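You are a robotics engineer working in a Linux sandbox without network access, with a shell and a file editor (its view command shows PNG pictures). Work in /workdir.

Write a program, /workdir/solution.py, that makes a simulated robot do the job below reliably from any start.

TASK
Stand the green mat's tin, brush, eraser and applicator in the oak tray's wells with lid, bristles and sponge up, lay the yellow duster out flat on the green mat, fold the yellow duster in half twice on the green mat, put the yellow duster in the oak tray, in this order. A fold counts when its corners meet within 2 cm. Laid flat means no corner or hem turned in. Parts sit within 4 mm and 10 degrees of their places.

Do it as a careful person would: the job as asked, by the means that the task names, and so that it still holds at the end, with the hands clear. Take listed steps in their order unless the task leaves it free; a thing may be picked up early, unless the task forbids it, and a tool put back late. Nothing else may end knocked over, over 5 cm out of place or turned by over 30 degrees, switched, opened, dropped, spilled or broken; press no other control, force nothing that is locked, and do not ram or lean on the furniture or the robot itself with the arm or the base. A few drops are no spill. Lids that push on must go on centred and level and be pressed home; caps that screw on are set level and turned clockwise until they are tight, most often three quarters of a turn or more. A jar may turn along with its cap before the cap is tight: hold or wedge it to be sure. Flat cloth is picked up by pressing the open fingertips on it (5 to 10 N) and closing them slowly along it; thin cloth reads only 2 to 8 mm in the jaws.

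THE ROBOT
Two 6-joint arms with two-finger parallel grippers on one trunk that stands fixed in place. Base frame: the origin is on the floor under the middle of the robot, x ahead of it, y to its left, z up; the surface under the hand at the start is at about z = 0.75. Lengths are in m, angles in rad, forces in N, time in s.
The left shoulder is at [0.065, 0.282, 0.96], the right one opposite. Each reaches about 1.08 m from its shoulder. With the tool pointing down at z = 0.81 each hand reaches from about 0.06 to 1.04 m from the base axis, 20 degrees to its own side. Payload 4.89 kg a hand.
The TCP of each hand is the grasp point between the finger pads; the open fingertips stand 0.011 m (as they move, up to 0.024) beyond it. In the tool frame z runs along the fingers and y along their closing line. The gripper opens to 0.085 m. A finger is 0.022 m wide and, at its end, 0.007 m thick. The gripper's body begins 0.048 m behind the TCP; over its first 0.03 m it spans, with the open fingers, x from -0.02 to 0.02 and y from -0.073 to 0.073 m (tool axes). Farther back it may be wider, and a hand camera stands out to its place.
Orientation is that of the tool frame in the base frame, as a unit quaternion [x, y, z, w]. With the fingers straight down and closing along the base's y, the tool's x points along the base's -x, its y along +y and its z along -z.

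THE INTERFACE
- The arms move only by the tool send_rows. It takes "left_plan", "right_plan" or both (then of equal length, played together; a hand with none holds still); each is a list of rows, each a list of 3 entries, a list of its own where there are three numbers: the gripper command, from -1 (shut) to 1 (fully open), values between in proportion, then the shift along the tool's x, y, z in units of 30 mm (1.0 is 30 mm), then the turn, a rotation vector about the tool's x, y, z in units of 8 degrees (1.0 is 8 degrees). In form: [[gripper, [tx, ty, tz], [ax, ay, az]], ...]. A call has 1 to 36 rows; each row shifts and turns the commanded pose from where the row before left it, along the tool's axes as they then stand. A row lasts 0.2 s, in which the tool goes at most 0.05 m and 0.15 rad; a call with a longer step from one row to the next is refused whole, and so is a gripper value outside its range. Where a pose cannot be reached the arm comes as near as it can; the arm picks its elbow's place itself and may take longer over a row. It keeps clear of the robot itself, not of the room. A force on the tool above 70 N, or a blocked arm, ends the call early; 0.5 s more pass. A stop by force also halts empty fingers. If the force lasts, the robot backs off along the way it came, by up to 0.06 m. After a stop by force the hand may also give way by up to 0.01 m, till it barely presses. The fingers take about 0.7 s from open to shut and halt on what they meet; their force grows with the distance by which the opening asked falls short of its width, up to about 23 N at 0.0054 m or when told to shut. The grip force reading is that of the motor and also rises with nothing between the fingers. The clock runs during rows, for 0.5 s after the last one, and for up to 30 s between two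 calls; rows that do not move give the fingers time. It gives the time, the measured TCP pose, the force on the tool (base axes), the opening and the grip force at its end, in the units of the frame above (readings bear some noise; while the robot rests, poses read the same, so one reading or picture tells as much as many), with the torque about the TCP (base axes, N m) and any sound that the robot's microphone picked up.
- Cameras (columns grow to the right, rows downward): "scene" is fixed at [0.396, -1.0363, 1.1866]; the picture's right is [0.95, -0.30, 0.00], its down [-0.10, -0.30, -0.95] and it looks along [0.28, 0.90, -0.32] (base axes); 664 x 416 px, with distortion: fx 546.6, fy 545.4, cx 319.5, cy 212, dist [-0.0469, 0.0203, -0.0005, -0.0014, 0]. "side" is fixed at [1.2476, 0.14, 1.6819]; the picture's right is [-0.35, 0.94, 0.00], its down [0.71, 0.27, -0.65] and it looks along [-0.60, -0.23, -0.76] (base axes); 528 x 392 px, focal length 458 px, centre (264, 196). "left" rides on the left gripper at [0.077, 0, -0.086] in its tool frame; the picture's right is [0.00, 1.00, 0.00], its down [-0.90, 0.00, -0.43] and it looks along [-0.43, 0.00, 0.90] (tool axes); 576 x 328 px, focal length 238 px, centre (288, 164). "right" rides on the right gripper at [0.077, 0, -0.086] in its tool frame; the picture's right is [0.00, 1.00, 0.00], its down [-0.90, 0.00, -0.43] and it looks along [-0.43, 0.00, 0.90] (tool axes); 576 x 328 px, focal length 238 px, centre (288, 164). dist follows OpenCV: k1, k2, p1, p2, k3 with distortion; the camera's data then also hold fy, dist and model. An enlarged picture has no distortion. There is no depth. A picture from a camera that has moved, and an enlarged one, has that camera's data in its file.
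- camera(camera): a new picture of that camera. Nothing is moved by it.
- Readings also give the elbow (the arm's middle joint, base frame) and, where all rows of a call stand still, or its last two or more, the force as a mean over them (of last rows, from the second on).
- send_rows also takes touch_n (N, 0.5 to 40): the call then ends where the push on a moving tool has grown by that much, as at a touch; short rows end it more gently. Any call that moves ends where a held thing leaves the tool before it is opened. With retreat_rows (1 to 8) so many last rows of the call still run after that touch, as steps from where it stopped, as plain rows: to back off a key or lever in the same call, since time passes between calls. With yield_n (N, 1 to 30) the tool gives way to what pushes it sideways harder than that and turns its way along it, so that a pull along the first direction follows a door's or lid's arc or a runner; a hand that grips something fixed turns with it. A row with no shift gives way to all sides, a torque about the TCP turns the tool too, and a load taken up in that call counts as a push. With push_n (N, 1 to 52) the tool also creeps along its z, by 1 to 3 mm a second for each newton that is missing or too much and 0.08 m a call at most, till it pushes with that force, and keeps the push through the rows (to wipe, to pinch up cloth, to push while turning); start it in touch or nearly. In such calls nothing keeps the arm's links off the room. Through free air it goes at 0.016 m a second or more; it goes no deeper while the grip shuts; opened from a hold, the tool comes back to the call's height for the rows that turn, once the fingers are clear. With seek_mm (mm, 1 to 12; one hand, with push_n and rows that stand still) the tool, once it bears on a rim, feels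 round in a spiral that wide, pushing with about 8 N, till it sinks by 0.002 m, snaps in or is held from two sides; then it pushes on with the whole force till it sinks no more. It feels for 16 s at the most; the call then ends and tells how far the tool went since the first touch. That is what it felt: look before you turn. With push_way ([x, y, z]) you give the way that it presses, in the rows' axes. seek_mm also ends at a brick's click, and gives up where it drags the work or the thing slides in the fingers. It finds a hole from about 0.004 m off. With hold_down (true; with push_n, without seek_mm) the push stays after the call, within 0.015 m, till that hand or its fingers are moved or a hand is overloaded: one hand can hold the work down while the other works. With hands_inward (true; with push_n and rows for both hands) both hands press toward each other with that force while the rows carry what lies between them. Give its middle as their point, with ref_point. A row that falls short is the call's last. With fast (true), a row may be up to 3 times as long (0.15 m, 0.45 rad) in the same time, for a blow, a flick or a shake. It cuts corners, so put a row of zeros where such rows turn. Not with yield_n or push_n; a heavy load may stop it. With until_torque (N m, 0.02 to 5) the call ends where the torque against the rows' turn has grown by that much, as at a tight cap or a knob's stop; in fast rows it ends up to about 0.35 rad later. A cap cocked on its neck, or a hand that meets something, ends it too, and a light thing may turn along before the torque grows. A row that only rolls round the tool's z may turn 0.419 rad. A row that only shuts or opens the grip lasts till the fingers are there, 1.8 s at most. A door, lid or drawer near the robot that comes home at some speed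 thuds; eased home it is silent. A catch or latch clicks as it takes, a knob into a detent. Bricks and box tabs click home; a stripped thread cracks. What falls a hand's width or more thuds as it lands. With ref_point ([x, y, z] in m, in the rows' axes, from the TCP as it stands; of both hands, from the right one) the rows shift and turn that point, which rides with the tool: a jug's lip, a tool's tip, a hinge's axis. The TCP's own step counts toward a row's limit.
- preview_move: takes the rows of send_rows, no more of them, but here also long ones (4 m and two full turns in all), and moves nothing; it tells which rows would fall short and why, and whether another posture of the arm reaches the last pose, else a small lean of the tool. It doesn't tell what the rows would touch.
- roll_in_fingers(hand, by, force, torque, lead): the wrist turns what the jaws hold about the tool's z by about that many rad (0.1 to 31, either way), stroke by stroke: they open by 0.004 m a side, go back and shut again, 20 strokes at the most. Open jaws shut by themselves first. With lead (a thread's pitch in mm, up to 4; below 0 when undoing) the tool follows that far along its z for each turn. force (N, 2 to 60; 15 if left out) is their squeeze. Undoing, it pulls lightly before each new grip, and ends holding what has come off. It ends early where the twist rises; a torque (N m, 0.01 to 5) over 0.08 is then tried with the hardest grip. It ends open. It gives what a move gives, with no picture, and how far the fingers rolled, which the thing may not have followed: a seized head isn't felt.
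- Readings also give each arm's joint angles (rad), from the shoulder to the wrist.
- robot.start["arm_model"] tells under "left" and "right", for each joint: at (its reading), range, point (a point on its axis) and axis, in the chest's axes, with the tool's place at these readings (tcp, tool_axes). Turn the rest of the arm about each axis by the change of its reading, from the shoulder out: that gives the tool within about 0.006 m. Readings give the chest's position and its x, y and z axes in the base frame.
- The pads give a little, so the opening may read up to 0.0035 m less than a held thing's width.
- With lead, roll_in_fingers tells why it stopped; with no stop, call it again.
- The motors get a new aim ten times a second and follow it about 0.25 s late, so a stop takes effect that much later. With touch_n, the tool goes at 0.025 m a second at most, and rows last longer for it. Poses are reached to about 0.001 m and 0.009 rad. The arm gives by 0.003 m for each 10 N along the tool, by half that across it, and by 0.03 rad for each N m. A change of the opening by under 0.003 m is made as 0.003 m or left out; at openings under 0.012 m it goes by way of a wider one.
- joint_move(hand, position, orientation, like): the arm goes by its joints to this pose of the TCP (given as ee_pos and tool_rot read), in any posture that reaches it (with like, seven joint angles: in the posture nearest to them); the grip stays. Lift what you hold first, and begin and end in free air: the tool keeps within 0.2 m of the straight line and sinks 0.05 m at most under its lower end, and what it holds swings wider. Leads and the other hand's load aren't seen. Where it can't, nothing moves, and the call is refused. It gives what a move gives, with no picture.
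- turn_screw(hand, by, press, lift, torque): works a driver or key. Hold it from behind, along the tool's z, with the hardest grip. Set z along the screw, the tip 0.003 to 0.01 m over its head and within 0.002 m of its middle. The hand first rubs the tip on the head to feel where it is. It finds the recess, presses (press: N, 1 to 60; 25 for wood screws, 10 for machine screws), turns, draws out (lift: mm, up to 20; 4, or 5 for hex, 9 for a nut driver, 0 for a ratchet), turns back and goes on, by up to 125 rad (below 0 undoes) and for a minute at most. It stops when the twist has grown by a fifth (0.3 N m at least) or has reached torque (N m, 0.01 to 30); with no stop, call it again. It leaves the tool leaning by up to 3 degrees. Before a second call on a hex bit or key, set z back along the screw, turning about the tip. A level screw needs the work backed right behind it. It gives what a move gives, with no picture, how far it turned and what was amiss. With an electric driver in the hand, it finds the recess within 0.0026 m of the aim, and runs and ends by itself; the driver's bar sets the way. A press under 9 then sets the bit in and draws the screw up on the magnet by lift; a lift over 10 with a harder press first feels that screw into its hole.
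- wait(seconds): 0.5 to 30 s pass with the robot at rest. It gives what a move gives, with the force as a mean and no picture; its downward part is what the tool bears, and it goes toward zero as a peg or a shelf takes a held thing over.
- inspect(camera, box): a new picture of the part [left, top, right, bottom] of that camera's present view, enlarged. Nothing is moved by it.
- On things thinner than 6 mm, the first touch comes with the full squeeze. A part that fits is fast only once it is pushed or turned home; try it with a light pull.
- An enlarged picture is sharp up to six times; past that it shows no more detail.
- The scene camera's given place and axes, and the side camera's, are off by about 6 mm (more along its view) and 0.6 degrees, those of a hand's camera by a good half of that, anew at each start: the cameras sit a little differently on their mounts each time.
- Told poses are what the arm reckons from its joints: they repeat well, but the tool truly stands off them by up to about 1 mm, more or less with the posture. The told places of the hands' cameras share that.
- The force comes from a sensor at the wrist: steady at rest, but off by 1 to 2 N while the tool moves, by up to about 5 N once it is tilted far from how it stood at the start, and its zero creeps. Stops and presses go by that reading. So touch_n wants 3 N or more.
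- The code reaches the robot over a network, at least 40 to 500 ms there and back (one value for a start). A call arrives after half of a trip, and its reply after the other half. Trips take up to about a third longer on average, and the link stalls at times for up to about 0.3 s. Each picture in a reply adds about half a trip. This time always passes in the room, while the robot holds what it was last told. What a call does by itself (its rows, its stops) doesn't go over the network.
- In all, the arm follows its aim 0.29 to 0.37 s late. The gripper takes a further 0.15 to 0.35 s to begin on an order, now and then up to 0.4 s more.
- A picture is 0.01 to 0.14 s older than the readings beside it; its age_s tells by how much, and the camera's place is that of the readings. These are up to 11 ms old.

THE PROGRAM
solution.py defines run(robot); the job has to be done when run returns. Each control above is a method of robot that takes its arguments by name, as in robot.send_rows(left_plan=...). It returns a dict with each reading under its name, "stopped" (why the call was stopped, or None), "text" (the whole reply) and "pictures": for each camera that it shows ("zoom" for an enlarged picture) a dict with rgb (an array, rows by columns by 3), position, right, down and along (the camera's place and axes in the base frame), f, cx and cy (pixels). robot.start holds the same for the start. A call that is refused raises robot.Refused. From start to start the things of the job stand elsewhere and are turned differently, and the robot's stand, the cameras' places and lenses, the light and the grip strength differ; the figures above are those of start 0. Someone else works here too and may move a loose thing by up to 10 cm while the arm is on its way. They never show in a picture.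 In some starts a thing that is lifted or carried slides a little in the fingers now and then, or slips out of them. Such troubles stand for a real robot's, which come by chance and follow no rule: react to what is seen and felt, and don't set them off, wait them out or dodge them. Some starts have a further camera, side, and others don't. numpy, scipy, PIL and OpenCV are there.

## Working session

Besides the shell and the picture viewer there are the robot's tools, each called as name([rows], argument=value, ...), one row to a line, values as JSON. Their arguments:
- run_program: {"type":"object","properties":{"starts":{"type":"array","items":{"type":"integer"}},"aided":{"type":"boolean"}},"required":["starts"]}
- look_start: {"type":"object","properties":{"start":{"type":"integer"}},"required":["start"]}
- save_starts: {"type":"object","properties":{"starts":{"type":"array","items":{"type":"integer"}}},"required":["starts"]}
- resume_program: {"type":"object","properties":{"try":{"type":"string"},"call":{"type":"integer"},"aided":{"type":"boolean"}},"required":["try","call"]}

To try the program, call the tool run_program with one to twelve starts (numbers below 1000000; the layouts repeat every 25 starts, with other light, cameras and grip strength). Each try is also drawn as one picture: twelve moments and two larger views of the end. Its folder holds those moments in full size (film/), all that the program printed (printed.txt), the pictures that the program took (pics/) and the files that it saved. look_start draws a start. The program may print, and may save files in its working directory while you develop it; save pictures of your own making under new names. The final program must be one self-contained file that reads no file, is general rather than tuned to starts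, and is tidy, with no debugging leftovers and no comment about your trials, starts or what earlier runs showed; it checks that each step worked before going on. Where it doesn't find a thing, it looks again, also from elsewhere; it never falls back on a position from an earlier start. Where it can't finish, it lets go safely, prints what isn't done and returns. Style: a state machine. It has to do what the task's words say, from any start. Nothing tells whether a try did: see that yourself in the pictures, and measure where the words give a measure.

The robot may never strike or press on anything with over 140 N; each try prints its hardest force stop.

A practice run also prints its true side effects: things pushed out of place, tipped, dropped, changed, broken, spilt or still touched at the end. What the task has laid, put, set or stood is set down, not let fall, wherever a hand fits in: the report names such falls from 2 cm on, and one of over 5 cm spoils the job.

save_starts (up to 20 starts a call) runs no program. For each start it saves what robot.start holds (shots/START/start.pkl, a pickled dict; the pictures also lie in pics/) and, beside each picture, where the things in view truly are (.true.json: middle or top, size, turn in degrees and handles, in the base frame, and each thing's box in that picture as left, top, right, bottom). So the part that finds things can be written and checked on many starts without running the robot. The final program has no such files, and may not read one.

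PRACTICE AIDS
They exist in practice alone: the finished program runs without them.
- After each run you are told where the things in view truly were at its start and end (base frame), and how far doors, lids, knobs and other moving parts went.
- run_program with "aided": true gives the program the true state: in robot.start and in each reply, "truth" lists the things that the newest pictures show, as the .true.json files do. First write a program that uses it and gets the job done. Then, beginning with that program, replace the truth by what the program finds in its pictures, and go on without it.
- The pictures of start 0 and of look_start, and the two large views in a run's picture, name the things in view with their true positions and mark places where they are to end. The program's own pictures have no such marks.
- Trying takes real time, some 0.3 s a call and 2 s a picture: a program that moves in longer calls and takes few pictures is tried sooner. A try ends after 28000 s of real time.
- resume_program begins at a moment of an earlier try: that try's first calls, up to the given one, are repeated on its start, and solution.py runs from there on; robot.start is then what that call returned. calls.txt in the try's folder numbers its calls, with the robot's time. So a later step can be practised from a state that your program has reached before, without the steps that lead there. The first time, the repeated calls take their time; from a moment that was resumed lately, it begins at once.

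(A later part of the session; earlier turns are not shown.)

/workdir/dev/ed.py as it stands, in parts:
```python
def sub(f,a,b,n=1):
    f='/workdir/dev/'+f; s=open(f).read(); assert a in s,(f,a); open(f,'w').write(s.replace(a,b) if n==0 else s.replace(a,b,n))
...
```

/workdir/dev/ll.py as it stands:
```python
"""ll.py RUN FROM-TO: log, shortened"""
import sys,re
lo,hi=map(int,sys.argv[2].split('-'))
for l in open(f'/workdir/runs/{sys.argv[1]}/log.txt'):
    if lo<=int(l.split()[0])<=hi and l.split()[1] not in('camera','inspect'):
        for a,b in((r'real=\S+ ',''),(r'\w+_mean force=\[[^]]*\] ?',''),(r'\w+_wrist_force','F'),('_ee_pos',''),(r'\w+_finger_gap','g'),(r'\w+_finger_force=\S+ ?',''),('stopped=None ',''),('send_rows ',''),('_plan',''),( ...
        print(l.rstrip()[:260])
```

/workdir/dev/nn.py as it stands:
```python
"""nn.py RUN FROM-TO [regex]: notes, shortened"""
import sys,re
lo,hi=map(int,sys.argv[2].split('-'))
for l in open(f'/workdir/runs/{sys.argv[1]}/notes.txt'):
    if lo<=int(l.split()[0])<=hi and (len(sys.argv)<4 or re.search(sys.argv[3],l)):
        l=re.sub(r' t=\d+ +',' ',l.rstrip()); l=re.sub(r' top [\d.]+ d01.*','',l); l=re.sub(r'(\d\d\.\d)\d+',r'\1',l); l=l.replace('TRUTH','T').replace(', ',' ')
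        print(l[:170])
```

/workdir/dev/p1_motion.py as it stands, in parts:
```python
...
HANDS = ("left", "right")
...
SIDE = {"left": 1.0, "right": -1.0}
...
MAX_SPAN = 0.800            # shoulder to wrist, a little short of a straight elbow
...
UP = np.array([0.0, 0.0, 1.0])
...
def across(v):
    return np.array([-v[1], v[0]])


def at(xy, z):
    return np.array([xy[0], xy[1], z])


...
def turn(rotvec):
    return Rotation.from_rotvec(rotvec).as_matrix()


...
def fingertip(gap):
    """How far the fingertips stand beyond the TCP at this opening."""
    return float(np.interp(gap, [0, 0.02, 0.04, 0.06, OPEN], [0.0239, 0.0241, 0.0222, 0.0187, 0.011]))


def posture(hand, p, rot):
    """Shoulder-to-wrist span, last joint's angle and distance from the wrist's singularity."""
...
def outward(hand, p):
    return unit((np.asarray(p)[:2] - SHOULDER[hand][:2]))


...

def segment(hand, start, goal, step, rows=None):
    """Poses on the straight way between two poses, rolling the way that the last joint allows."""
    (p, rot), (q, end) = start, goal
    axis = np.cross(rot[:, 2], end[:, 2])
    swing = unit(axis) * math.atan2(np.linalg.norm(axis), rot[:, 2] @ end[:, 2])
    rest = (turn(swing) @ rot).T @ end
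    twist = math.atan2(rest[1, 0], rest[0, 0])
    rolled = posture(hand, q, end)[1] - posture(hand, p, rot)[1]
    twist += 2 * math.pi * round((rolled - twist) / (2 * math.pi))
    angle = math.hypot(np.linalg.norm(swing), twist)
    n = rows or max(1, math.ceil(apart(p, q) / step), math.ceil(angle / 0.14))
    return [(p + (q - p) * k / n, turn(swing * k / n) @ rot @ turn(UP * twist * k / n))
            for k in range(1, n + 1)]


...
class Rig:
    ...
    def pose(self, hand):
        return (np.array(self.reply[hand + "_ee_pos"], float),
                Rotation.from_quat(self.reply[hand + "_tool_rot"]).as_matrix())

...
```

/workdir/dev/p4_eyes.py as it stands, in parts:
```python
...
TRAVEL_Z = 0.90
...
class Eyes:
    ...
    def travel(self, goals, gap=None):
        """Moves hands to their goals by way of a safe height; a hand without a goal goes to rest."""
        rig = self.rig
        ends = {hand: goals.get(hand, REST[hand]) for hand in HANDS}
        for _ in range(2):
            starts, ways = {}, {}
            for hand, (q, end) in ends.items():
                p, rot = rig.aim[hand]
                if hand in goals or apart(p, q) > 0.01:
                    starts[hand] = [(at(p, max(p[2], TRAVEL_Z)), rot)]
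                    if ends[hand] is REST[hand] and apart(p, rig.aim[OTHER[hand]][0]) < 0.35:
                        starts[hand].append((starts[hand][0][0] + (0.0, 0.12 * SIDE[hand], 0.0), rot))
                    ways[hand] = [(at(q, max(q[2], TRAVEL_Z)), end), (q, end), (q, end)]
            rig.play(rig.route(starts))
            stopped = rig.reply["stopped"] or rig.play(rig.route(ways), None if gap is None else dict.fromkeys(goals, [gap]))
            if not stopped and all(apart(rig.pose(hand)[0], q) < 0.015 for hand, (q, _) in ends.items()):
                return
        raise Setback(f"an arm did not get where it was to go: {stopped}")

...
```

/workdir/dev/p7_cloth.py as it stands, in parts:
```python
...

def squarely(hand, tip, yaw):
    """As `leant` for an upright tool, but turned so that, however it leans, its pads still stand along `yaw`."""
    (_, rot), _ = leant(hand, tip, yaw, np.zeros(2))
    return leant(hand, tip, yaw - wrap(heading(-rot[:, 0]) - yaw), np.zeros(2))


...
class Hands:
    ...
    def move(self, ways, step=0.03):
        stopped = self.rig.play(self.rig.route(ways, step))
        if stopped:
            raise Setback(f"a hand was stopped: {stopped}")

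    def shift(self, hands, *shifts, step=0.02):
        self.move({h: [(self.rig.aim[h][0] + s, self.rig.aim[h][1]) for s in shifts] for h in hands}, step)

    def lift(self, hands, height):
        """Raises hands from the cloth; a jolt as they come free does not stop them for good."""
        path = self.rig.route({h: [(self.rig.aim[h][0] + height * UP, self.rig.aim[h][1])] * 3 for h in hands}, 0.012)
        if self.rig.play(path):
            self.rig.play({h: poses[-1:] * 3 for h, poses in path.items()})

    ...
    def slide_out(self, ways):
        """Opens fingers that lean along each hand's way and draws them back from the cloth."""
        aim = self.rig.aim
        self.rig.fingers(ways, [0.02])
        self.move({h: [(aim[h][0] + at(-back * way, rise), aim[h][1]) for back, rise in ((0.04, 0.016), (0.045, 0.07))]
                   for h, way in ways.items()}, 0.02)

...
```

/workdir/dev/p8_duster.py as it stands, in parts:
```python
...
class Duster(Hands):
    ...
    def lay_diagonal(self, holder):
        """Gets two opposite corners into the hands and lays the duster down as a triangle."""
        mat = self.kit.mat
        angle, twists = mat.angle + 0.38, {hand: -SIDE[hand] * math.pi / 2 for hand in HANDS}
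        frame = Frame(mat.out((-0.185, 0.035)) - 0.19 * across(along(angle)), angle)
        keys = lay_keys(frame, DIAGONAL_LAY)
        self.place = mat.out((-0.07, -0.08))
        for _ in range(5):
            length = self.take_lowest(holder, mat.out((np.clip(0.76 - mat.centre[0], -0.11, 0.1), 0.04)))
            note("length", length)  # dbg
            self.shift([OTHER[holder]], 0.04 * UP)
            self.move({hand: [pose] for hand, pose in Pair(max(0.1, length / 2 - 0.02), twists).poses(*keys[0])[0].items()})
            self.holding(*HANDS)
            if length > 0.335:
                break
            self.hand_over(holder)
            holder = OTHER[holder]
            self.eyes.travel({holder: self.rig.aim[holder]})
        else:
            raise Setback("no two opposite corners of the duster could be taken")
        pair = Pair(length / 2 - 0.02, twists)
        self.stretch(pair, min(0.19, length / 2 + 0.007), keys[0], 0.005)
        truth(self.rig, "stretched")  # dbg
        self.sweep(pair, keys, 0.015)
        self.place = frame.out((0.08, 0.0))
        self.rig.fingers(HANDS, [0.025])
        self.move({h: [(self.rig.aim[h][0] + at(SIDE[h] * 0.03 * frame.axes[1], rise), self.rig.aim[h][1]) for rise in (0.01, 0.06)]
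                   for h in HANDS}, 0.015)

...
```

```bash
cd /workdir/dev && cat > /tmp/ed1.py <<'E'
from ed import *
sub('p7_cloth.py','''def squarely(hand, tip, yaw):''','''def shifted(hand, pose, shift):
    """The pose with its fingertips shifted, and leant outward about them as far as it takes to reach."""
    tip = pose[0] + fingertip(0.0) * pose[1][:, 2] + shift
    for lean in np.arange(0.0, 0.8, 0.02):
        rot = turn(at(-across(outward(hand, tip)), 0) * lean) @ pose[1]
        p = tip - fingertip(0.0) * rot[:, 2]
        if posture(hand, p, rot)[0] <= MAX_SPAN + 0.008:
            break
    return p, rot


def squarely(hand, tip, yaw):''')
sub('p7_cloth.py','''        self.move({h: [(self.rig.aim[h][0] + s, self.rig.aim[h][1]) for s in shifts] for h in hands}, step)''','''        self.move({h: [shifted(h, self.rig.aim[h], shift) for shift in shifts] for h in hands}, step)''')
sub('p7_cloth.py','''{h: [(self.rig.aim[h][0] + height * UP, self.rig.aim[h][1])] * 3 for h in hands}''','''{h: [shifted(h, self.rig.aim[h], height * UP)] * 3 for h in hands}''')
sub('p7_cloth.py','''        self.move({h: [(aim[h][0] + at(-back * way, rise), aim[h][1]) for back, rise in ((0.04, 0.016), (0.045, 0.07))]
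                   for h, way in ways.items()}, 0.02)''','''        self.move({h: [shifted(h, aim[h], at(-back * way, rise)) for back, rise in ((0.04, 0.016), (0.045, 0.07))]
                   for h, way in ways.items()}, 0.02)''')
sub('p8_duster.py','''        self.move({h: [(self.rig.aim[h][0] + at(SIDE[h] * 0.03 * frame.axes[1], rise), self.rig.aim[h][1]) for rise in (0.01, 0.06)]
                   for h in HANDS}, 0.015)''','''        self.move({h: [shifted(h, self.rig.aim[h], at(SIDE[h] * 0.03 * frame.axes[1], rise)) for rise in (0.01, 0.06)]
                   for h in HANDS}, 0.015)''')
sub('p4_eyes.py','''                    starts[hand] = [(at(p, max(p[2], TRAVEL_Z)), rot)]''','''                    starts[hand] = [shifted(hand, (p, rot), max(0.0, TRAVEL_Z - p[2]) * UP)]''')
sub('p4_eyes.py','''starts[hand].append((starts[hand][0][0] + (0.0, 0.12 * SIDE[hand], 0.0), rot))''','''starts[hand].append(shifted(hand, starts[hand][0], (0.0, 0.12 * SIDE[hand], 0.0)))''')
s=open('p7_cloth.py').read()
a=s.index('def shifted('); b=s.index('def squarely(')
fn=s[a:b]; open('p7_cloth.py','w').write(s[:a]+s[b:])
sub('p1_motion.py','def segment(hand',fn+'def segment(hand')
E
PYTHONPATH=.:$PYTHONPATH python3 /tmp/ed1.py; cat ed.py rs.py; cat queue; cat p2_vision.py p3_shapes.py
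```

```text
def sub(f,a,b,n=1):
    f='/workdir/dev/'+f; s=open(f).read(); assert a in s,(f,a); open(f,'w').write(s.replace(a,b) if n==0 else s.replace(a,b,n))
def cut(f,a,b,new=''):
    f='/workdir/dev/'+f; s=open(f).read(); i=s.index(a); j=s.index(b,i) if b else len(s); open(f,'w').write(s[:i]+new+s[j:])
import pickle
def resume(robot,run,G,held=()):
    """G: the program's globals"""
    from dbg import Spy
    st=pickle.load(open(f'/workdir/runs/{run}/state.pkl','rb'))
    pickle.dump(st,open('state.pkl','wb'))
    robot=Spy(robot); robot.start=dict(robot.start); robot.start['pictures']=st[2]
    rig=G['Rig'](robot)
    for h in held: rig.asked[h]=0
    eyes=G['Eyes'](rig); eyes.error,eyes.balance=st[0],st[1]
    kit=G['Kit'](rig,eyes,G['Frame'](*st[3]),G['Frame'](*st[4]))
    d=G['Duster'](rig,eyes,kit)
    d.floor=G['Chart']([],kit.mat.out((0.0,-0.1)),0.32,0.759,0.004); d.room=st[6]
    d.place=kit.mat.out((-0.1,-0.1))
    return d
def pop():
    """next job from dev/queue (one python literal per line)"""
    L=open('/workdir/dev/queue').read().splitlines()
    open('/workdir/dev/queue','w').write('\n'.join(L[1:]))
    return eval(L[0])
from p1_motion import *  # build: drop


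# ---------------------------------------------------------------- pictures

class Picture:
    """A hand camera's picture. `error` is the shift and turn by which the camera sits off its mount."""

    def __init__(self, data, error, balance=1.0, gap=OPEN):
        self.rgb = np.asarray(data["rgb"], np.float32)[..., :3] * np.float32(balance)
        self.f, self.middle = data["f"], np.array([data["cx"], data["cy"]])
        self.told = np.array(data["position"]), np.column_stack([data[k] for k in ("right", "down", "along")])
        self.correct(error)
        self.free = np.zeros(self.rgb.shape[:2], np.uint8)
        self.free[1:-1, 1:-1] = 1
        tip, inner = fingertip(gap) + 0.005, gap / 2 - 0.005
        pad = [(x, y, z) for x in (-0.016, 0.016) for y in (inner, inner + 0.023) for z in (tip, tip - 0.045)]
        link = [(x, y, z) for x in (-0.02, 0.02) for y, z in ((inner + 0.036, tip - 0.033), (0.085, -0.045))]
        for side in (-1, 1):
            for part in (pad, link + pad[1::2]):
                local = (np.array(part) * [1, side, 1] - CAMERA_AT) @ CAMERA_AXES
                corners = np.int32(self.middle + self.f * local[:, :2] / local[:, 2:])
                cv2.fillConvexPoly(self.free, cv2.convexHull(corners), 0)

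    def correct(self, error):
        position, axes = self.told
        self.position, self.axes = position + axes @ error[:3], axes @ turn(error[3:])

    def pixels(self, points):
        local = (np.asarray(points) - self.position) @ self.axes
        return self.middle + self.f * local[..., :2] / np.maximum(local[..., 2:], 1e-3)

    def rays(self, pixels):
        flat = (np.asarray(pixels) - self.middle) / self.f
        return np.concatenate([flat, np.ones_like(flat[..., :1])], -1) @ self.axes.T

    def ground(self, pixels, z):
        rays = self.rays(pixels)
        return self.position + rays * ((z - self.position[2]) / rays[..., 2])[..., None]

    def sample(self, points):
        """Colours at a grid of points, and which of these are in view, past the fingers."""
        columns, rows = np.moveaxis(np.clip(self.pixels(points) - 0.5, -9, 9999).astype(np.float32), -1, 0)
        return (cv2.remap(self.rgb, columns, rows, cv2.INTER_LINEAR, borderMode=cv2.BORDER_REPLICATE),
                cv2.remap(self.free, columns, rows, cv2.INTER_NEAREST) > 0)


def white_balance(rgb):
    """Channel gains that make a room's commonest tint, that of its table, walls and floor, grey."""
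    level = np.log(cv2.blur(rgb, (5, 5))[:200:3, ::3].reshape(-1, 3) + 4.0)
    tints, tint = level - level[:, 1:2], np.zeros(3)
    for window in (0.25, 0.15, 0.1, 0.1):
        tint = np.median(tints[np.abs(tints - tint).max(1) < window], 0)
    return np.exp(-tint)


def tints(rgb):
    """The log ratios of red and of blue to green, which the light changes little, and the green itself."""
    red, green, blue = np.moveaxis(np.log(cv2.GaussianBlur(rgb, (0, 0), 0.8) + 4.0), -1, 0)
    return red - green, blue - green, np.exp(green)


def is_yellow(warm, cool):
    return (cool < -0.58) & (warm > -0.05) & (warm < 0.5) & (cool + warm < -0.4)


class Chart:
    """Pictures laid out from above on the level z, sorted by colour; rows run along x, columns along y."""

    def __init__(self, pictures, centre, half, z, cell):
        self.origin, self.cell, self.z = np.asarray(centre)[:2] - half, cell, z
        shape = np.round(2 * np.ones(2) * half / cell).astype(int) + 1
        self.xy = self.place(np.moveaxis(np.indices(shape), 0, -1))
        self.rgb, self.seen = np.zeros((*shape, 3), np.float32), np.zeros(shape, bool)
        for picture in pictures:
            rgb, seen = picture.sample(np.dstack([self.xy, np.full(shape, z)]))
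            self.rgb[~self.seen] = rgb[~self.seen]
            self.seen |= seen
        seen, (warm, cool, light) = self.seen, tints(self.rgb)
        self.warm, self.cool, self.light = warm, cool, light
        self.green = seen & (warm < -0.11) & (cool < 0.0)
        self.red = seen & (warm > 0.55) & (cool > -0.35)
        self.yellow = seen & is_yellow(warm, cool)
        self.wood = seen & (warm > 0.11) & (warm < 0.55) & (cool < -0.18) & ~self.yellow
        self.grey = seen & (warm > -0.11) & (warm < 0.16) & (np.abs(cool + 0.03) < 0.2)
        usual = np.median(light[self.green]) if self.green.sum() > 200 else 80.0
        dim = cv2.GaussianBlur(light, (0, 0), 0.002 / cell) < 1.15 * usual
        darkest = cv2.erode(np.where(self.grey, cv2.blur(light, (3, 3)), 255), self.disc(0.012))
        self.pale = self.grey & (light > min(1.6 * usual, 200))
        self.black = self.grey & (light < 1.3 * darkest) & (light < 1.4 * usual)
        self.bare = self.green | (self.grey & dim)

    @property
    def bristly(self):
        level = np.uint8(40 * np.log(self.rgb[..., 1] + 8))
        window = 2 * round(0.0045 / self.cell) + 1
        rough = cv2.GaussianBlur(25 * np.float32(cv2.absdiff(level, cv2.medianBlur(level, window))), (0, 0), window / 6)
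        return self.seen & (cv2.medianBlur(np.uint8(np.clip(rough, 0, 255)), window) > 45) & ~self.green & ~self.red

    def place(self, index):
        return self.origin + self.cell * np.asarray(index, float)

    def value(self, layer, xy):
        index = np.moveaxis((np.asarray(xy) - self.origin) / self.cell, -1, 0)
        flat = ndimage.map_coordinates(layer.astype(np.float32), index.reshape(2, -1), order=1)
        return flat.reshape(index.shape[1:])

    def disc(self, radius):
        size = 2 * max(1, round(radius / self.cell)) + 1
        return cv2.getStructuringElement(cv2.MORPH_ELLIPSE, (size, size))

    def blobs(self, mask, close=0.0, trim=0.0):
        """The mask's filled patches, with gaps closed and thin parts trimmed, the largest first."""
        mask = mask.astype(np.uint8)
        if close:
            mask = cv2.morphologyEx(mask, cv2.MORPH_CLOSE, self.disc(close))
        mask = ndimage.binary_fill_holes(mask).astype(np.uint8)
        if trim:
            mask = cv2.morphologyEx(mask, cv2.MORPH_OPEN, self.disc(trim))
        labels, count = ndimage.label(mask)
        order = np.argsort(-np.bincount(labels.ravel())[1:])[:12]
        return [Blob(self, labels == k + 1) for k in order] if count else []


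class Blob:
    """A patch of a chart, with its outline and the smallest rectangle round it."""

    def __init__(self, chart, mask):
        self.chart, self.mask = chart, mask
        self.area = float(mask.sum()) * chart.cell ** 2
        self.centre = chart.xy[mask].mean(0)
        contour = max(cv2.findContours(mask.astype(np.uint8), cv2.RETR_EXTERNAL, cv2.CHAIN_APPROX_NONE)[0], key=len)
        self.outline = chart.place(contour[:, 0, ::-1])
        box = chart.place(cv2.boxPoints(cv2.minAreaRect(contour))[:, ::-1])
        short, long = sorted([box[1] - box[0], box[2] - box[1]], key=np.linalg.norm)
        self.frame = Frame(box.mean(0), heading(long))
        self.length, self.width = (float(np.linalg.norm(side)) + chart.cell for side in (long, short))
        self.whole = bool(ndimage.binary_erosion(chart.seen, iterations=2)[mask].all())


class Frame:
    """A place and heading on the table."""

    def __init__(self, centre, angle):
        self.centre, self.angle = np.array(centre, float), float(angle)
        self.axes = np.array([along(angle), across(along(angle))])

    def out(self, local):
        return self.centre + np.asarray(local) @ self.axes

    def into(self, xy):
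        return (np.asarray(xy) - self.centre) @ self.axes.T
from p2_vision import *  # build: drop


# ---------------------------------------------------------------- the mat, the tray and the kit

TABLE_Z, MAT_Z = 0.750, 0.759
FLOOR_Z, BLOCK_Z, WALL_Z = MAT_Z + 0.006, MAT_Z + 0.018, MAT_Z + 0.030
BLOCK_END = -0.054          # in the tray's frame: the wells lie before this, the compartment behind
COMPARTMENT, COMPARTMENT_SIZE = np.array([0.046, 0.0]), np.array([0.19, 0.184])


def line_edge(start, end, z, margin=0.003):
    """Points on a level edge: x, y, z, then the direction to the left of its run."""
    start, end = np.array(start), np.array(end)
    way, length = unit(end - start), apart(start, end)
    return [[*(start + way * s), z, *across(way)]
            for s in np.linspace(margin, length - margin, max(5, round(length / 0.004)))]


class Shape:
    """A disc (size: diameter) or a rectangle (size: length, width) of one colour, at the level z."""

    def __init__(self, size, z, colour=None, contrast=None, blunt=0.003):
        self.size, self.z, self.colour, self.contrast = np.array(size), z, colour, contrast
        self.round = len(size) == 1
        if self.round:
            ways = [along(a) for a in np.linspace(0, 2 * math.pi, max(24, round(size[0] * 800)), endpoint=False)]
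            self.edge = np.array([[*(way * size[0] / 2), z, *way] for way in ways])
        else:
            box = np.array([[-1, -1], [-1, 1], [1, 1], [1, -1]]) * self.size / 2
            self.edge = np.vstack([line_edge(box[k - 1], box[k], z, blunt) for k in range(4)])

    def beyond(self, local):
        """How far points of the shape's own frame lie outside it."""
        if self.round:
            return np.linalg.norm(local, axis=-1) - self.size[0] / 2
        over = np.abs(local) - self.size / 2
        return np.linalg.norm(np.maximum(over, 0), axis=-1) + np.minimum(over.max(-1), 0)

    def matches(self, chart, ring, step=6, foot=(0.0, 0.0)):
        """Scores and frames, best first, where the shape covers its colour and has none round it.

        Seen from aside, a thing's foot seems shifted by `foot`; its sides then count neither way.
        """
        colour = np.where(chart.seen, 2.0 * getattr(chart, self.colour) - 1.0, 0.0).astype(np.float32)
        half = math.ceil((np.linalg.norm(self.size) / 2 + ring + np.linalg.norm(foot)) / chart.cell)
        offsets = (np.moveaxis(np.indices((2 * half + 1,) * 2), 0, -1) - half) * chart.cell
        angles, fits = np.radians([0] if self.round else np.arange(-90, 90, step)), []
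        for angle in angles:
            levels = [self.beyond(Frame(np.multiply(foot, t), angle).into(offsets)) for t in (0, 0.3, 0.6, 1)]
            inside, outside = levels[0] < 0, np.abs(np.min(levels, 0) - ring / 2) < ring / 2
            pattern = np.float32(inside / inside.sum() - outside / outside.sum()) / 2
            fits.append(cv2.filter2D(colour, -1, pattern, borderType=cv2.BORDER_CONSTANT))
        best = np.max(fits, 0)
        peaks = np.argwhere((best == ndimage.maximum_filter(best, half)) & (best > 0.3))
        return sorted(((float(best[i, j]), Frame(chart.place((i, j)), angles[np.argmax([f[i, j] for f in fits])]))
                       for i, j in peaks), key=lambda match: -match[0])


class Item:
    """A piece of the kit: how it looks from above, where its well is, and how it is held."""

    def __init__(self, shape, height, tips, well, clearance, stand=0.0):
        self.shape, self.height = shape, height
        self.stand = stand                  # how far its holder raises it
        self.tips = tips                    # how far above its foot the fingertips hold it
        self.well = Frame(well, math.pi / 2)
        self.hole = Shape(clearance, BLOCK_Z)


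MAT = Shape((0.44, 0.70), MAT_Z, "green")
TRAY = Shape((0.292, 0.206), BLOCK_Z + 0.006, "wood", (1, 0, 0))
ITEMS = {
    "tin": Item(Shape((0.056,), MAT_Z + 0.026, "red", (1, -1, 0)), 0.029, 0.015, (-0.0980, 0.0640), (0.0575,)),
    "brush": Item(Shape((0.100, 0.033), MAT_Z + 0.021, "bristly", blunt=0.011),
                  0.041, 0.0145, (-0.1208, -0.0381), (0.1014, 0.0340)),
    "eraser": Item(Shape((0.040, 0.016), MAT_Z + 0.043, "pale", (1, 0, 0)),
                   0.045, 0.028, (-0.0760, -0.0143), (0.0414, 0.0178)),
    "applicator": Item(Shape((0.025,), MAT_Z + 0.057, "black"),
                       0.063, 0.034, (-0.0760, -0.0731), (0.0144,), stand=0.004),
}


def tray_rims():
    """The tray's top edges, each point with the direction off the top face."""
    rims = [np.column_stack([item.well.out(item.hole.edge[:, :2]), item.hole.edge[:, 2],
                             -item.hole.edge[:, 3:] @ item.well.axes]) for item in ITEMS.values()]
    x, y = TRAY.size / 2
    for z, way in ((BLOCK_Z, [(BLOCK_END - 0.008, -y), (-x, -y), (-x, y), (BLOCK_END - 0.008, y)]),
                   (WALL_Z, [(BLOCK_END, y), (x, y), (x, -y), (BLOCK_END, -y)])):
        rims += [line_edge(start, end, z) for start, end in zip(way, way[1:])]
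    return np.vstack(rims)


RIMS = tray_rims()


def match_rims(picture, tray, reach):
    """Slides and turns the tray's frame to where its rims best match a picture; gives score and frame."""
    shifts = np.moveaxis(np.indices((25, 25)), 0, -1).reshape(-1, 2) * reach / 12 - reach
    turns = np.linspace(-1, 1, 9) * reach * 3
    pivot = tray.out((-0.1, 0.0))
    score = np.zeros((len(turns), len(shifts)))
    for z in (BLOCK_Z, WALL_Z):
        rims = RIMS[RIMS[:, 2] == z]
        chart = Chart([picture], tray.centre, 0.2, z, 0.0007)
        shade = cv2.GaussianBlur(np.log(chart.rgb[..., 0] + 8), (0, 0), 0.6 + reach * 70)
        slopes = [slope * ndimage.binary_erosion(chart.seen, iterations=3) for slope in np.gradient(shade)]
        for k, extra in enumerate(turns):
            frame = Frame(pivot + along(tray.angle + extra) * 0.1, tray.angle + extra)
            xy, off = frame.out(rims[:, :2]) + shifts[:, None], rims[:, 3:] @ frame.axes
            drop = -sum(chart.value(slopes[i], xy) * off[:, i] for i in range(2))
            score[k] += np.clip(drop, -0.05, 0.05).sum(1)
    k, j = np.unravel_index(score.argmax(), score.shape)
    angle = tray.angle + turns[k]
    return score[k, j], Frame(pivot + along(angle) * 0.1 + shifts[j], angle)


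def trace(picture, edge, frame, reach, contrast):
    """The points of an edge that a picture shows within `reach` of their places, and their pixels.

    `contrast` weighs the colours that fall across the edge; without it, any change counts.
    """
    steps = np.arange(-reach - 0.0008, reach + 0.00081, 0.0001)
    xy, off = frame.out(edge[:, :2]), edge[:, 3:] @ frame.axes
    colour, seen = 20.0, True
    for aside in (-0.0012, -0.0006, 0.0, 0.0006, 0.0012):
        line = (xy + aside * off[:, ::-1] * [-1, 1])[:, None] + steps[:, None] * off[:, None]
        rgb, clear = picture.sample(np.dstack([line, edge[:, 2:3] + 0 * steps]))
        colour, seen = colour + rgb, seen & clear.all(1)
    slope = ndimage.gaussian_filter1d(colour / colour.max(1)[:, None, :1], 3.0, axis=1, order=1)[:, 8:-8]
    drop = -slope @ contrast if contrast else np.linalg.norm(slope, axis=-1)
    peak = drop.argmax(1)
    good = seen & (drop.max(1) > 0.008) & (peak > 0) & (peak < drop.shape[1] - 1)
    found = np.column_stack([xy + steps[peak + 8, None] * off, edge[:, 2]])
    return edge[good], picture.pixels(found[good])


def fit_edges(pictures, frames, edge, contrast, extra, scale):
    """Fits a frame to an edge that pictures show near `frames`; gives it, `extra` and the share that agrees.

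    `extra` is fitted along, and expected to be of the size `scale`: one value is the height by
    which the edge stands higher than given, six are the camera's error.
    """
    def misses(values):
        frame, found = Frame(values[:2], values[2]), []
        for picture, (points, pixels) in zip(pictures, traces):
            if len(extra) == 6:
                picture.correct(values[3:])
            seen = picture.ground(pixels, points[:, 2] + (values[3] if len(extra) == 1 else 0.0))
            found.append(((frame.into(seen[:, :2]) - points[:, :2]) * points[:, 3:]).sum(1))
        return np.concatenate([*found, values[3:] / scale * 0.0002, [(values[2] - first[2]) * 1e-4]])

    values = first = np.array([*frames[0].centre, frames[0].angle, *extra])
    for reach in (0.004, 0.003, 0.002, 0.001):
        raised = edge + np.array([0, 0, values[3] if len(extra) == 1 else 0.0, 0, 0])
        traces = [trace(picture, raised, frame, reach, contrast) for picture, frame in zip(pictures, frames)]
        traces = [(points - (raised - edge)[0], pixels) for points, pixels in traces]
        if sum(len(points) for points, _ in traces) < 12:
            return frames[0], extra, 0.0
        values = optimize.least_squares(misses, values, loss="cauchy", f_scale=reach / 4, x_scale=0.001).x
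        frames = [Frame(values[:2], values[2])] * len(pictures)
    agreeing = (np.abs(misses(values)[:-len(extra) - 1]) < 0.0006).sum()
    return frames[0], values[3:], agreeing / (len(edge) * len(pictures))


def fit_tray(pictures, tray, reach, error=()):
    frames = [match_rims(picture, tray, reach)[1] for picture in pictures]
    return fit_edges(pictures, frames, RIMS, TRAY.contrast, error, np.repeat([0.004, 0.008], len(error) // 2))


def spot_tray(pictures):
    """The tray's rough frame in wide pictures, with x from the wells to the compartment, or None."""
    found = TRAY.matches(Chart(pictures, (0.8, 0.0), np.array([0.44, 0.72]), TRAY.z, 0.004), 0.02, 3)
    if not found or found[0][0] < 0.55:
        return None
    ends = [Frame(found[0][1].centre, found[0][1].angle + half_turn) for half_turn in (0.0, math.pi)]
    return max((match_rims(picture, end, 0.02) for picture in pictures for end in ends), key=lambda m: m[0])[1]


def spot_mat(pictures):
    """The mat's frame in wide pictures, with x along its short side and away from the robot, or None."""
    chart = Chart(pictures, (0.8, -0.15), np.array([0.44, 0.72]), MAT.z, 0.002)
    for blob in chart.blobs(chart.green, trim=0.004)[:1]:
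        if apart((blob.width, blob.length), MAT.size) < 0.04:
            return Frame(blob.frame.centre, wrap(blob.frame.angle + math.pi / 2, math.pi))
    return None
```

```bash
cd /workdir/dev && ./py nn.py 082_start8 0-100 | cut -c1-150; ./py ll.py 082_start8 62-76
```

```text
0 STATE survey
7 mat [0.75 -0.24] -4.335e-08 tray [0.8137 -0.02567] 0
7 STATE stow
25 calibrate left [811.7 -24.3] -0.0004395 [1.751 0.3144 0.5117 3.63 -2.649 0.07833] 0.6654
28 tray left [811.8 -24.2] -0.0003067 0.6829
31 measure tin left 0.7438 [559.1 79.8] 18.5 [0.232] 1
34 before taking [[0.6417 [-2 1]]]
38 took 0.0556 [0 -0.1 0.1]
39 carried 0.796 None 0.0556
40 hover tray [0.04795 0.104] 0.5122
43 lowered 0.7646 [-1.6 0.2 3.8] [0.5046 -0.4127]
48 seated tin [0.9628 0.07901] [0.2368] 1 0.7243
48 STATE stow
54 tray left [811.7 -24.2] -0.0001094 0.6024
57 measure brush left 0.8261 [571.9 -35.1] 35.9 [2.611] 0.8939
60 before taking [[0.6674 [-5 -4]]]
64 took 0.0328 [-0.3 0 0.5]
65 carried 0.796 None 0.0328
66 hover tray [-0.102 0.2156] 0.2171
69 lowered 0.7763 [0.7 0.5 1.2] [0.1732 0.6967]
70 sought {'seek_mm': 3} 0.7697 stopped in row 8 (left hand): it sank and bears again or is held from two sides; the commanded pose is now the measure
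75 seated brush [-0.05067 -9.837] [-48.6] 0.4697 1
75 SETBACK it does not stand in its well
75 STATE stow
81 tray left [811.8 -24.0] -0.0002102 0.5244
84 SETBACK it was not found
84 STATE stow
90 tray left [811.6 -24.3] 0.0002183 0.5171
93 SETBACK it was not found
93 STATE stow
96 SETBACK it was not found
96 STATE stow
99 SETBACK it was not found
99 STATE stow
62 {left: 3} time=95.7 left=[0.572 -0.034 0.833] F=[0.3 0.4 0.9] g=0.044 right=[0.420 -0.419 1.080] F=[-0.2 0.1 -0.1] g=0.085
63 {left: 10 touch_n: 6} time=98.5 left=[0.572 -0.035 0.796] F=[-0.4 0.1 0.1] g=0.044 right=[0.420 -0.419 1.080] F=[-0.2 0.4 0.0] g=0.085
64 {left: 2} time=100.1 left=[0.572 -0.035 0.796] F=[-0.3 0.0 0.5] g=0.032 right=[0.420 -0.419 1.080] F=[-0.2 0.1 0.0] g=0.085
65 {left: 20} time=104.9 left=[0.690 -0.062 0.834] F=[-0.2 -0.4 -0.5] g=0.032 right=[0.420 -0.419 1.080] F=[-0.5 0.4 -0.1] g=0.085
67 {left: 4} time=106.9 left=[0.690 -0.062 0.827] F=[0.2 -0.3 -0.4] g=0.032 right=[0.420 -0.419 1.080] F=[-0.3 0.3 0.1] g=0.085
68 {left: 3} time=108.4 left=[0.690 -0.061 0.826] F=[-0.1 -0.1 -0.6] g=0.032 right=[0.420 -0.419 1.080] F=[-0.2 -0.1 0.0] g=0.085
69 {left: 19 touch_n: 4} stopped=stopped in row 13 (left hand): the force on the tool changed by as much as was asked; the commanded pose now lies on the rows line as far along as the tool got time=111.5 left=[0.691 -0.061 0.813] F=[0.7 0.5 1.2] g=0.032 right=
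70 {left: 8 push_n: 7 seek_mm: 3} stopped=stopped in row 8 (left hand): it sank and bears again or is held from two sides time=118.2 left=[0.690 -0.061 0.807] F=[0.3 -0.6 0.4] g=0.032 right=[0.420 -0.419 1.080] F=[-0.4 0.1 0.4] g=0.085 the left tool went since
71 {left: 2} time=119.8 left=[0.690 -0.061 0.807] F=[0.2 0.1 -0.4] g=0.040 right=[0.420 -0.419 1.080] F=[-0.5 0.1 0.1] g=0.085
72 {left: 4} time=121.4 left=[0.690 -0.061 0.867] F=[-0.1 -0.5 -0.1] g=0.040 right=[0.420 -0.419 1.080] F=[-0.3 0.3 0.1] g=0.085
73 {left: 1} time=122.4 left=[0.690 -0.061 0.9] F=[-0.2 0.4 -1.0] g=0.040 right=[0.420 -0.419 1.080] F=[0.2 0.4 -0.2] g=0.085
74 {left: 15} time=126.2 left=[0.748 -0.053 0.906] F=[0.4 -0.3 0.0] g=0.085 right=[0.420 -0.419 1.080] F=[-0.5 0.1 -0.3] g=0.085
76 {left: 1} time=127.7 left=[0.748 -0.053 0.906] F=[0.2 -0.5 0.1] g=0.085 right=[0.420 -0.419 1.080] F=[-0.4 0.1 0.3] g=0.085
```

```bash
cd /workdir/dev && cat pb.py | head -40; ls ../runs/082_start8/pics | head -60 | tr '\n' ' '; ls ../runs/082_start8; grep -h -A1 "sought" ../runs/0{35,36,37,70,71,82}_start*/notes.txt | grep -E "sought|seated" | sed 's/stopped in row [0-9]* (\(left\|right\) hand)://; s/; the commanded.*measured one//' | cut -c1-150
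```

```text
"""pb.py COLS WIDTH RUN:tag[:from-to] ... : hand picture before each note line with the tag ('box'), or scene picture at TRUTH lines ('@hang')"""
import sys,glob,re; sys.path.insert(0,'/workdir/dev')
import cv2,numpy as np
def pics(run):
    L=[l.split() for l in open(f'/workdir/runs/{run}/log.txt') if l.split()[1] in('camera','inspect')]
    fs=sorted([f for f in glob.glob(f'/workdir/runs/{run}/pics/*.png') if '/000_' not in f],key=lambda f:int(f.split('/')[-1].split('_')[0]))
    fs=[f for f in fs]
    return L,fs
ims=[]
W=int(sys.argv[2]); C=int(sys.argv[1])
for a in sys.argv[3:]:
    p=a.split(':'); run=p[0]; lo,hi=map(int,p[2].split('-')) if len(p)>2 else (0,99999)
    L,fs=pics(run); fs=fs[-len(L):]
    for l in open(f'/workdir/runs/{run}/notes.txt'):
        w=l.split(); n=int(w[0])
        if not lo<=n<=hi: continue
        for tag in p[1].split(','):
            if tag[0]=='@' and w[2]=='TRUTH' and w[3]==tag[1:]: k=max(i for i,x in enumerate(L) if int(x[0])<=n)
            elif w[2]==tag: k=max(i for i,x in enumerate(L) if int(x[0])<=n and 'scene' not in x[3] and 'side' not in x[3])
            else: continue
            im=cv2.imread(fs[k])
            if tag[0]=='@':
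                hsv=cv2.cvtColor(im,cv2.COLOR_BGR2HSV); m=cv2.morphologyEx(cv2.inRange(hsv,(20,130,90),(32,255,255)),cv2.MORPH_OPEN,np.ones((3,3)))
                c,lab,st,cen=cv2.connectedComponentsWithStats(m)
                if c>1:
                    j=1+st[1:,4].argmax(); cx,cy=cen[j]; h=max(70,int(max(st[j,2]/1.75,st[j,3])*0.7)); w2=int(h*1.756)
                    im=cv2.getRectSubPix(im,(2*w2,2*h),(cx,cy))
            im=cv2.resize(im,(W,W*328//576),interpolation=cv2.INTER_CUBIC if im.shape[1]<W else cv2.INTER_AREA); cv2.putText(im,f'{run[9:]}:{n} {tag}',(3,16),0,0.55,(255,0,255),2); ims.append(im)
while len(ims)%C: ims.append(ims[0]*0)
cv2.imwrite('/tmp/m.png',np.vstack([np.hstack(ims[i:i+C]) for i in range(0,len(ims),C)]))
000_left.json 000_left.png 000_right.json 000_right.png 000_scene.json 000_scene.png 000_side.json 000_side.png 003_left.json 003_left.png 004_right.json 004_right.png 008_left.json 008_left.png 011_left.json 011_left.png 016_zoom.json 016_zoom.png 020_zoom.json 020_zoom.png 023_zoom.json 023_zoom.png 027_zoom.json 027_zoom.png 030_zoom.json 030_zoom.png 034_zoom.json 034_zoom.png 038_zoom.json 038_zoom.png 041_zoom.json 041_zoom.png 049_left.json 049_left.png 059_zoom.json 059_zoom.png 062_left.json 062_left.png 066_zoom.json 066_zoom.png 070_zoom.json 070_zoom.png 073_zoom.json 073_zoom.png 081_left.json 081_left.png 093_zoom.json 093_zoom.png 096_left.json 096_left.png 100_zoom.json 100_zoom.png 103_zoom.json 103_zoom.png 106_left.json 106_left.png 110_zoom.json 110_zoom.png 114_zoom.json 114_zoom.png calls.txt
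film
film.png
log.txt
notes.txt
pics
printed.txt
solution.py
37 t=73 sought 0.7756 None [1.729 3.279]
65 t=131 sought 0.7737  it sank and bears again, or is held from two sides [0.1057 3.092]
93 t=190 sought 0.7697  it sank and bears again, or is held from two sides [-0.3468 2.188]
116 t=240 sought 0.7907 None [-2.911 -1.229]
144 t=306 sought 0.7759 None [-1.083 -2.832]
171 t=370 sought 0.7908 None [-2.014 -0.2935]
274 t=525 sought 0.7678 None [1.365 2.26]
62 t=123 sought 0.7655  it sank and bears again, or is held from two sides [1.369 0.3508]
62 t=116 sought 0.7646  it sank and bears again, or is held from two sides [1.371 0.9167]
133 t=261 sought 0.7604  it sank and bears again, or is held from two sides [2.697 0.7989]
86 t=143 sought 0.7658  it sank and bears again, or is held from two sides [-1.402 0.2749]
137 t=241 sought 0.7589  it sank and bears again, or is held from two sides [-2.575 0.2859]
37 t=90 sought 0.7652 None [-3.234 3.822]
63 t=155 sought 0.7723 None [1.522 2.715]
87 t=227 sought 0.7757 None [3.087 -0.1317]
113 t=293 sought 0.7654  it sank and bears again, or is held from two sides [3.222 -2.788]
44 t=85 sought 0.7667 None [-2.071 2.229]
74 t=140 sought 0.7697 None [-8.414 2.575]
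103 t=197 sought 0.7649  it sank and bears again, or is held from two sides [-1.036 -0.9215]
133 t=249 sought 0.765  it sank and bears again, or is held from two sides [2.22 0.06423]
124 t=219 sought 0.7693 None [-1.894 1.562]
95 t=162 sought 0.77  it sank and bears again, or is held from two sides [-0.3311 1.321]
102 t=193 sought 0.7649  it sank and bears again, or is held from two sides [1.665 0.7093]
91 t=142 sought {'seek_mm': 3} 0.765  it sank and bears again, or is held from two sides [-0.219 0.452]
96 t=151 seated brush [-0.02248 0.8708] [0.2125] 0.8182 1
157 t=255 sought {'seek_mm': 3} 0.7649  it sank and bears again, or is held from two sides [-0.2074 2.096]
162 t=263 seated applicator [-0.1722 0.8831] [-1.622] 1 1
98 t=174 sought {'seek_mm': 3} 0.7704 None [-8.192 3.128]
103 t=182 seated brush [0.5766 -1.058] [-11.87] 0.6212 1
134 t=249 sought {'seek_mm': 3} 0.7807 None [1.844 1.319]
65 t=140 sought {'seek_mm': 3} 0.7758 None [1.329 1.679]
70 t=110 sought {'seek_mm': 3} 0.766  it sank and bears again, or is held from two sides [-0.1695 -0.4818]
75 t=116 seated brush [0.3702 0.6385] [-0.05258] 0.7879 1
123 t=197 sought {'seek_mm': 3} 0.7641  it sank and bears again, or is held from two sides [0.5228 1.103]
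128 t=203 seated applicator [-0.3063 0.6567] [-0.2649] 1 1
124 t=225 sought {'seek_mm': 3} 0.7741 None [-2.218 0.1755]
149 t=277 sought {'yield_n': 1.5} 0.7707 None [0.5618 0.04401]
154 t=287 seated eraser [0.05644 -0.2497] [0.7797] 1 1
68 t=113 sought {'seek_mm': 3} 0.7639  it sank and bears again, or is held from two sides [-1.301 -0.4524]
73 t=122 seated brush [0.1581 0.1452] [-0.4126] 0.6818 1
115 t=224 sought {'seek_mm': 3} 0.7652  it sank and bears again, or is held from two sides [-0.5001 -0.7217]
120 t=232 seated eraser [-0.3936 -0.02024] [2.448] 1 1
69 t=113 sought {'seek_mm': 3} 0.7671  it sank and bears again, or is held from two sides [-0.8301 -0.03961]
74 t=121 seated brush [0.2506 0.2618] [0.3609] 0.7424 1
70 t=122 sought {'seek_mm': 3} 0.7651  it sank and bears again, or is held from two sides [0.4243 0.2775]
75 t=132 seated brush [0.2273 0.1448] [-0.3238] 0.8333 1
69 t=134 sought {'seek_mm': 3} 0.7657  it sank and bears again, or is held from two sides [-1.246 -2.116]
74 t=142 seated brush [0.1853 -0.6427] [0.1249] 0.6515 1
70 t=118 sought {'seek_mm': 3} 0.7697  it sank and bears again, or is held from two sides [-0.1268 0.5967]
75 t=126 seated brush [-0.05067 -9.837] [-48.63] 0.4697 1
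```

```bash
cd /workdir/dev && ./py pb.py 2 576 082_start8:measure:57-57 082_start8:before:60-60 082_start8:hover:66-66 082_start8:seated:75-75 && grep -E "lowered|sought|seated|measure " ../runs/082_start*/notes.txt | grep -B2 "seated brush" | grep -v "^--" | sed 's/stopped in row.*measured one//; s/.*082_//; s/.notes.txt//' | cut -c1-120
```

```text
start1:69 t=126 measure brush left 0.862 [687.5 195.8] -53.43 [1.813] 0.8939
start1:81 t=153 lowered 0.7644 [-0.4 0.7 3.4] [0.5833 0.1324]
start1:86 t=163 seated brush [-0.2095 -0.321] [-0.0248] 0.8939 1
start12:68 t=109 lowered 0.7779 [-0.2 -0.1 1.4] [0.3699 0.4604]
start12:69 t=113 sought {'seek_mm': 3} 0.7671  [-0.8301 -0.03961]
start12:74 t=121 seated brush [0.2506 0.2618] [0.3609] 0.7424 1
start13:76 t=138 measure brush left 0.8368 [539.8 36.94] -4.086 [1.916] 0.8939
start13:87 t=163 lowered 0.7648 [0 -0.3 0.4] [0.4054 -0.3641]
start13:92 t=171 seated brush [0.4546 0.3174] [-0.2486] 0.8636 1
start14:78 t=123 measure brush left 0.7717 [555.5 49.6] 57.03 [2.55] 0.8636
start14:89 t=145 lowered 0.7649 [0.6 -0.6 0.8] [0.2352 -0.3819]
start14:94 t=152 seated brush [0.02609 0.009796] [0.7786] 0.8485 1
start18:57 t=86 measure brush left 0.8368 [639.8 37.11] -4.002 [1.817] 0.8333
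start18:68 t=108 lowered 0.7661 [-0.9 -0.4 0.6] [0.449 -0.009124]
start18:73 t=116 seated brush [0.2126 -0.8039] [0.2397] 0.7121 1
start20:57 t=90 measure brush left 0.8536 [610.5 -43.98] 86.67 [2.03] 0.7576
start20:69 t=114 lowered 0.7647 [0.4 0.2 1.7] [-0.4839 -0.1297]
start20:74 t=124 seated brush [0.3693 0.1252] [0.1778] 0.6818 1
start3:69 t=118 lowered 0.7763 [0.4 -0.1 0.9] [-0.4757 0.3775]
start3:70 t=122 sought {'seek_mm': 3} 0.7651  [0.4243 0.2775]
start3:75 t=132 seated brush [0.2273 0.1448] [-0.3238] 0.8333 1
start4:72 t=112 measure brush right 0.847 [690.5 -64.45] -3.905 [1.406] 0.8485
start4:83 t=134 lowered 0.7658 [0.3 -0.1 1.1] [0.2263 0.1869]
start4:88 t=142 seated brush [-0.3713 0.2358] [0.1241] 0.7273 1
start5:68 t=127 lowered 0.7768 [0.6 0.4 1.4] [-0.04634 0.08386]
start5:69 t=134 sought {'seek_mm': 3} 0.7657  [-1.246 -2.116]
start5:74 t=142 seated brush [0.1853 -0.6427] [0.1249] 0.6515 1
start8:69 t=112 lowered 0.7763 [0.7 0.5 1.2] [0.1732 0.6967]
start8:70 t=118 sought {'seek_mm': 3} 0.7697  [-0.1268 0.5967]
start8:75 t=126 seated brush [-0.05067 -9.837] [-48.63] 0.4697 1
```

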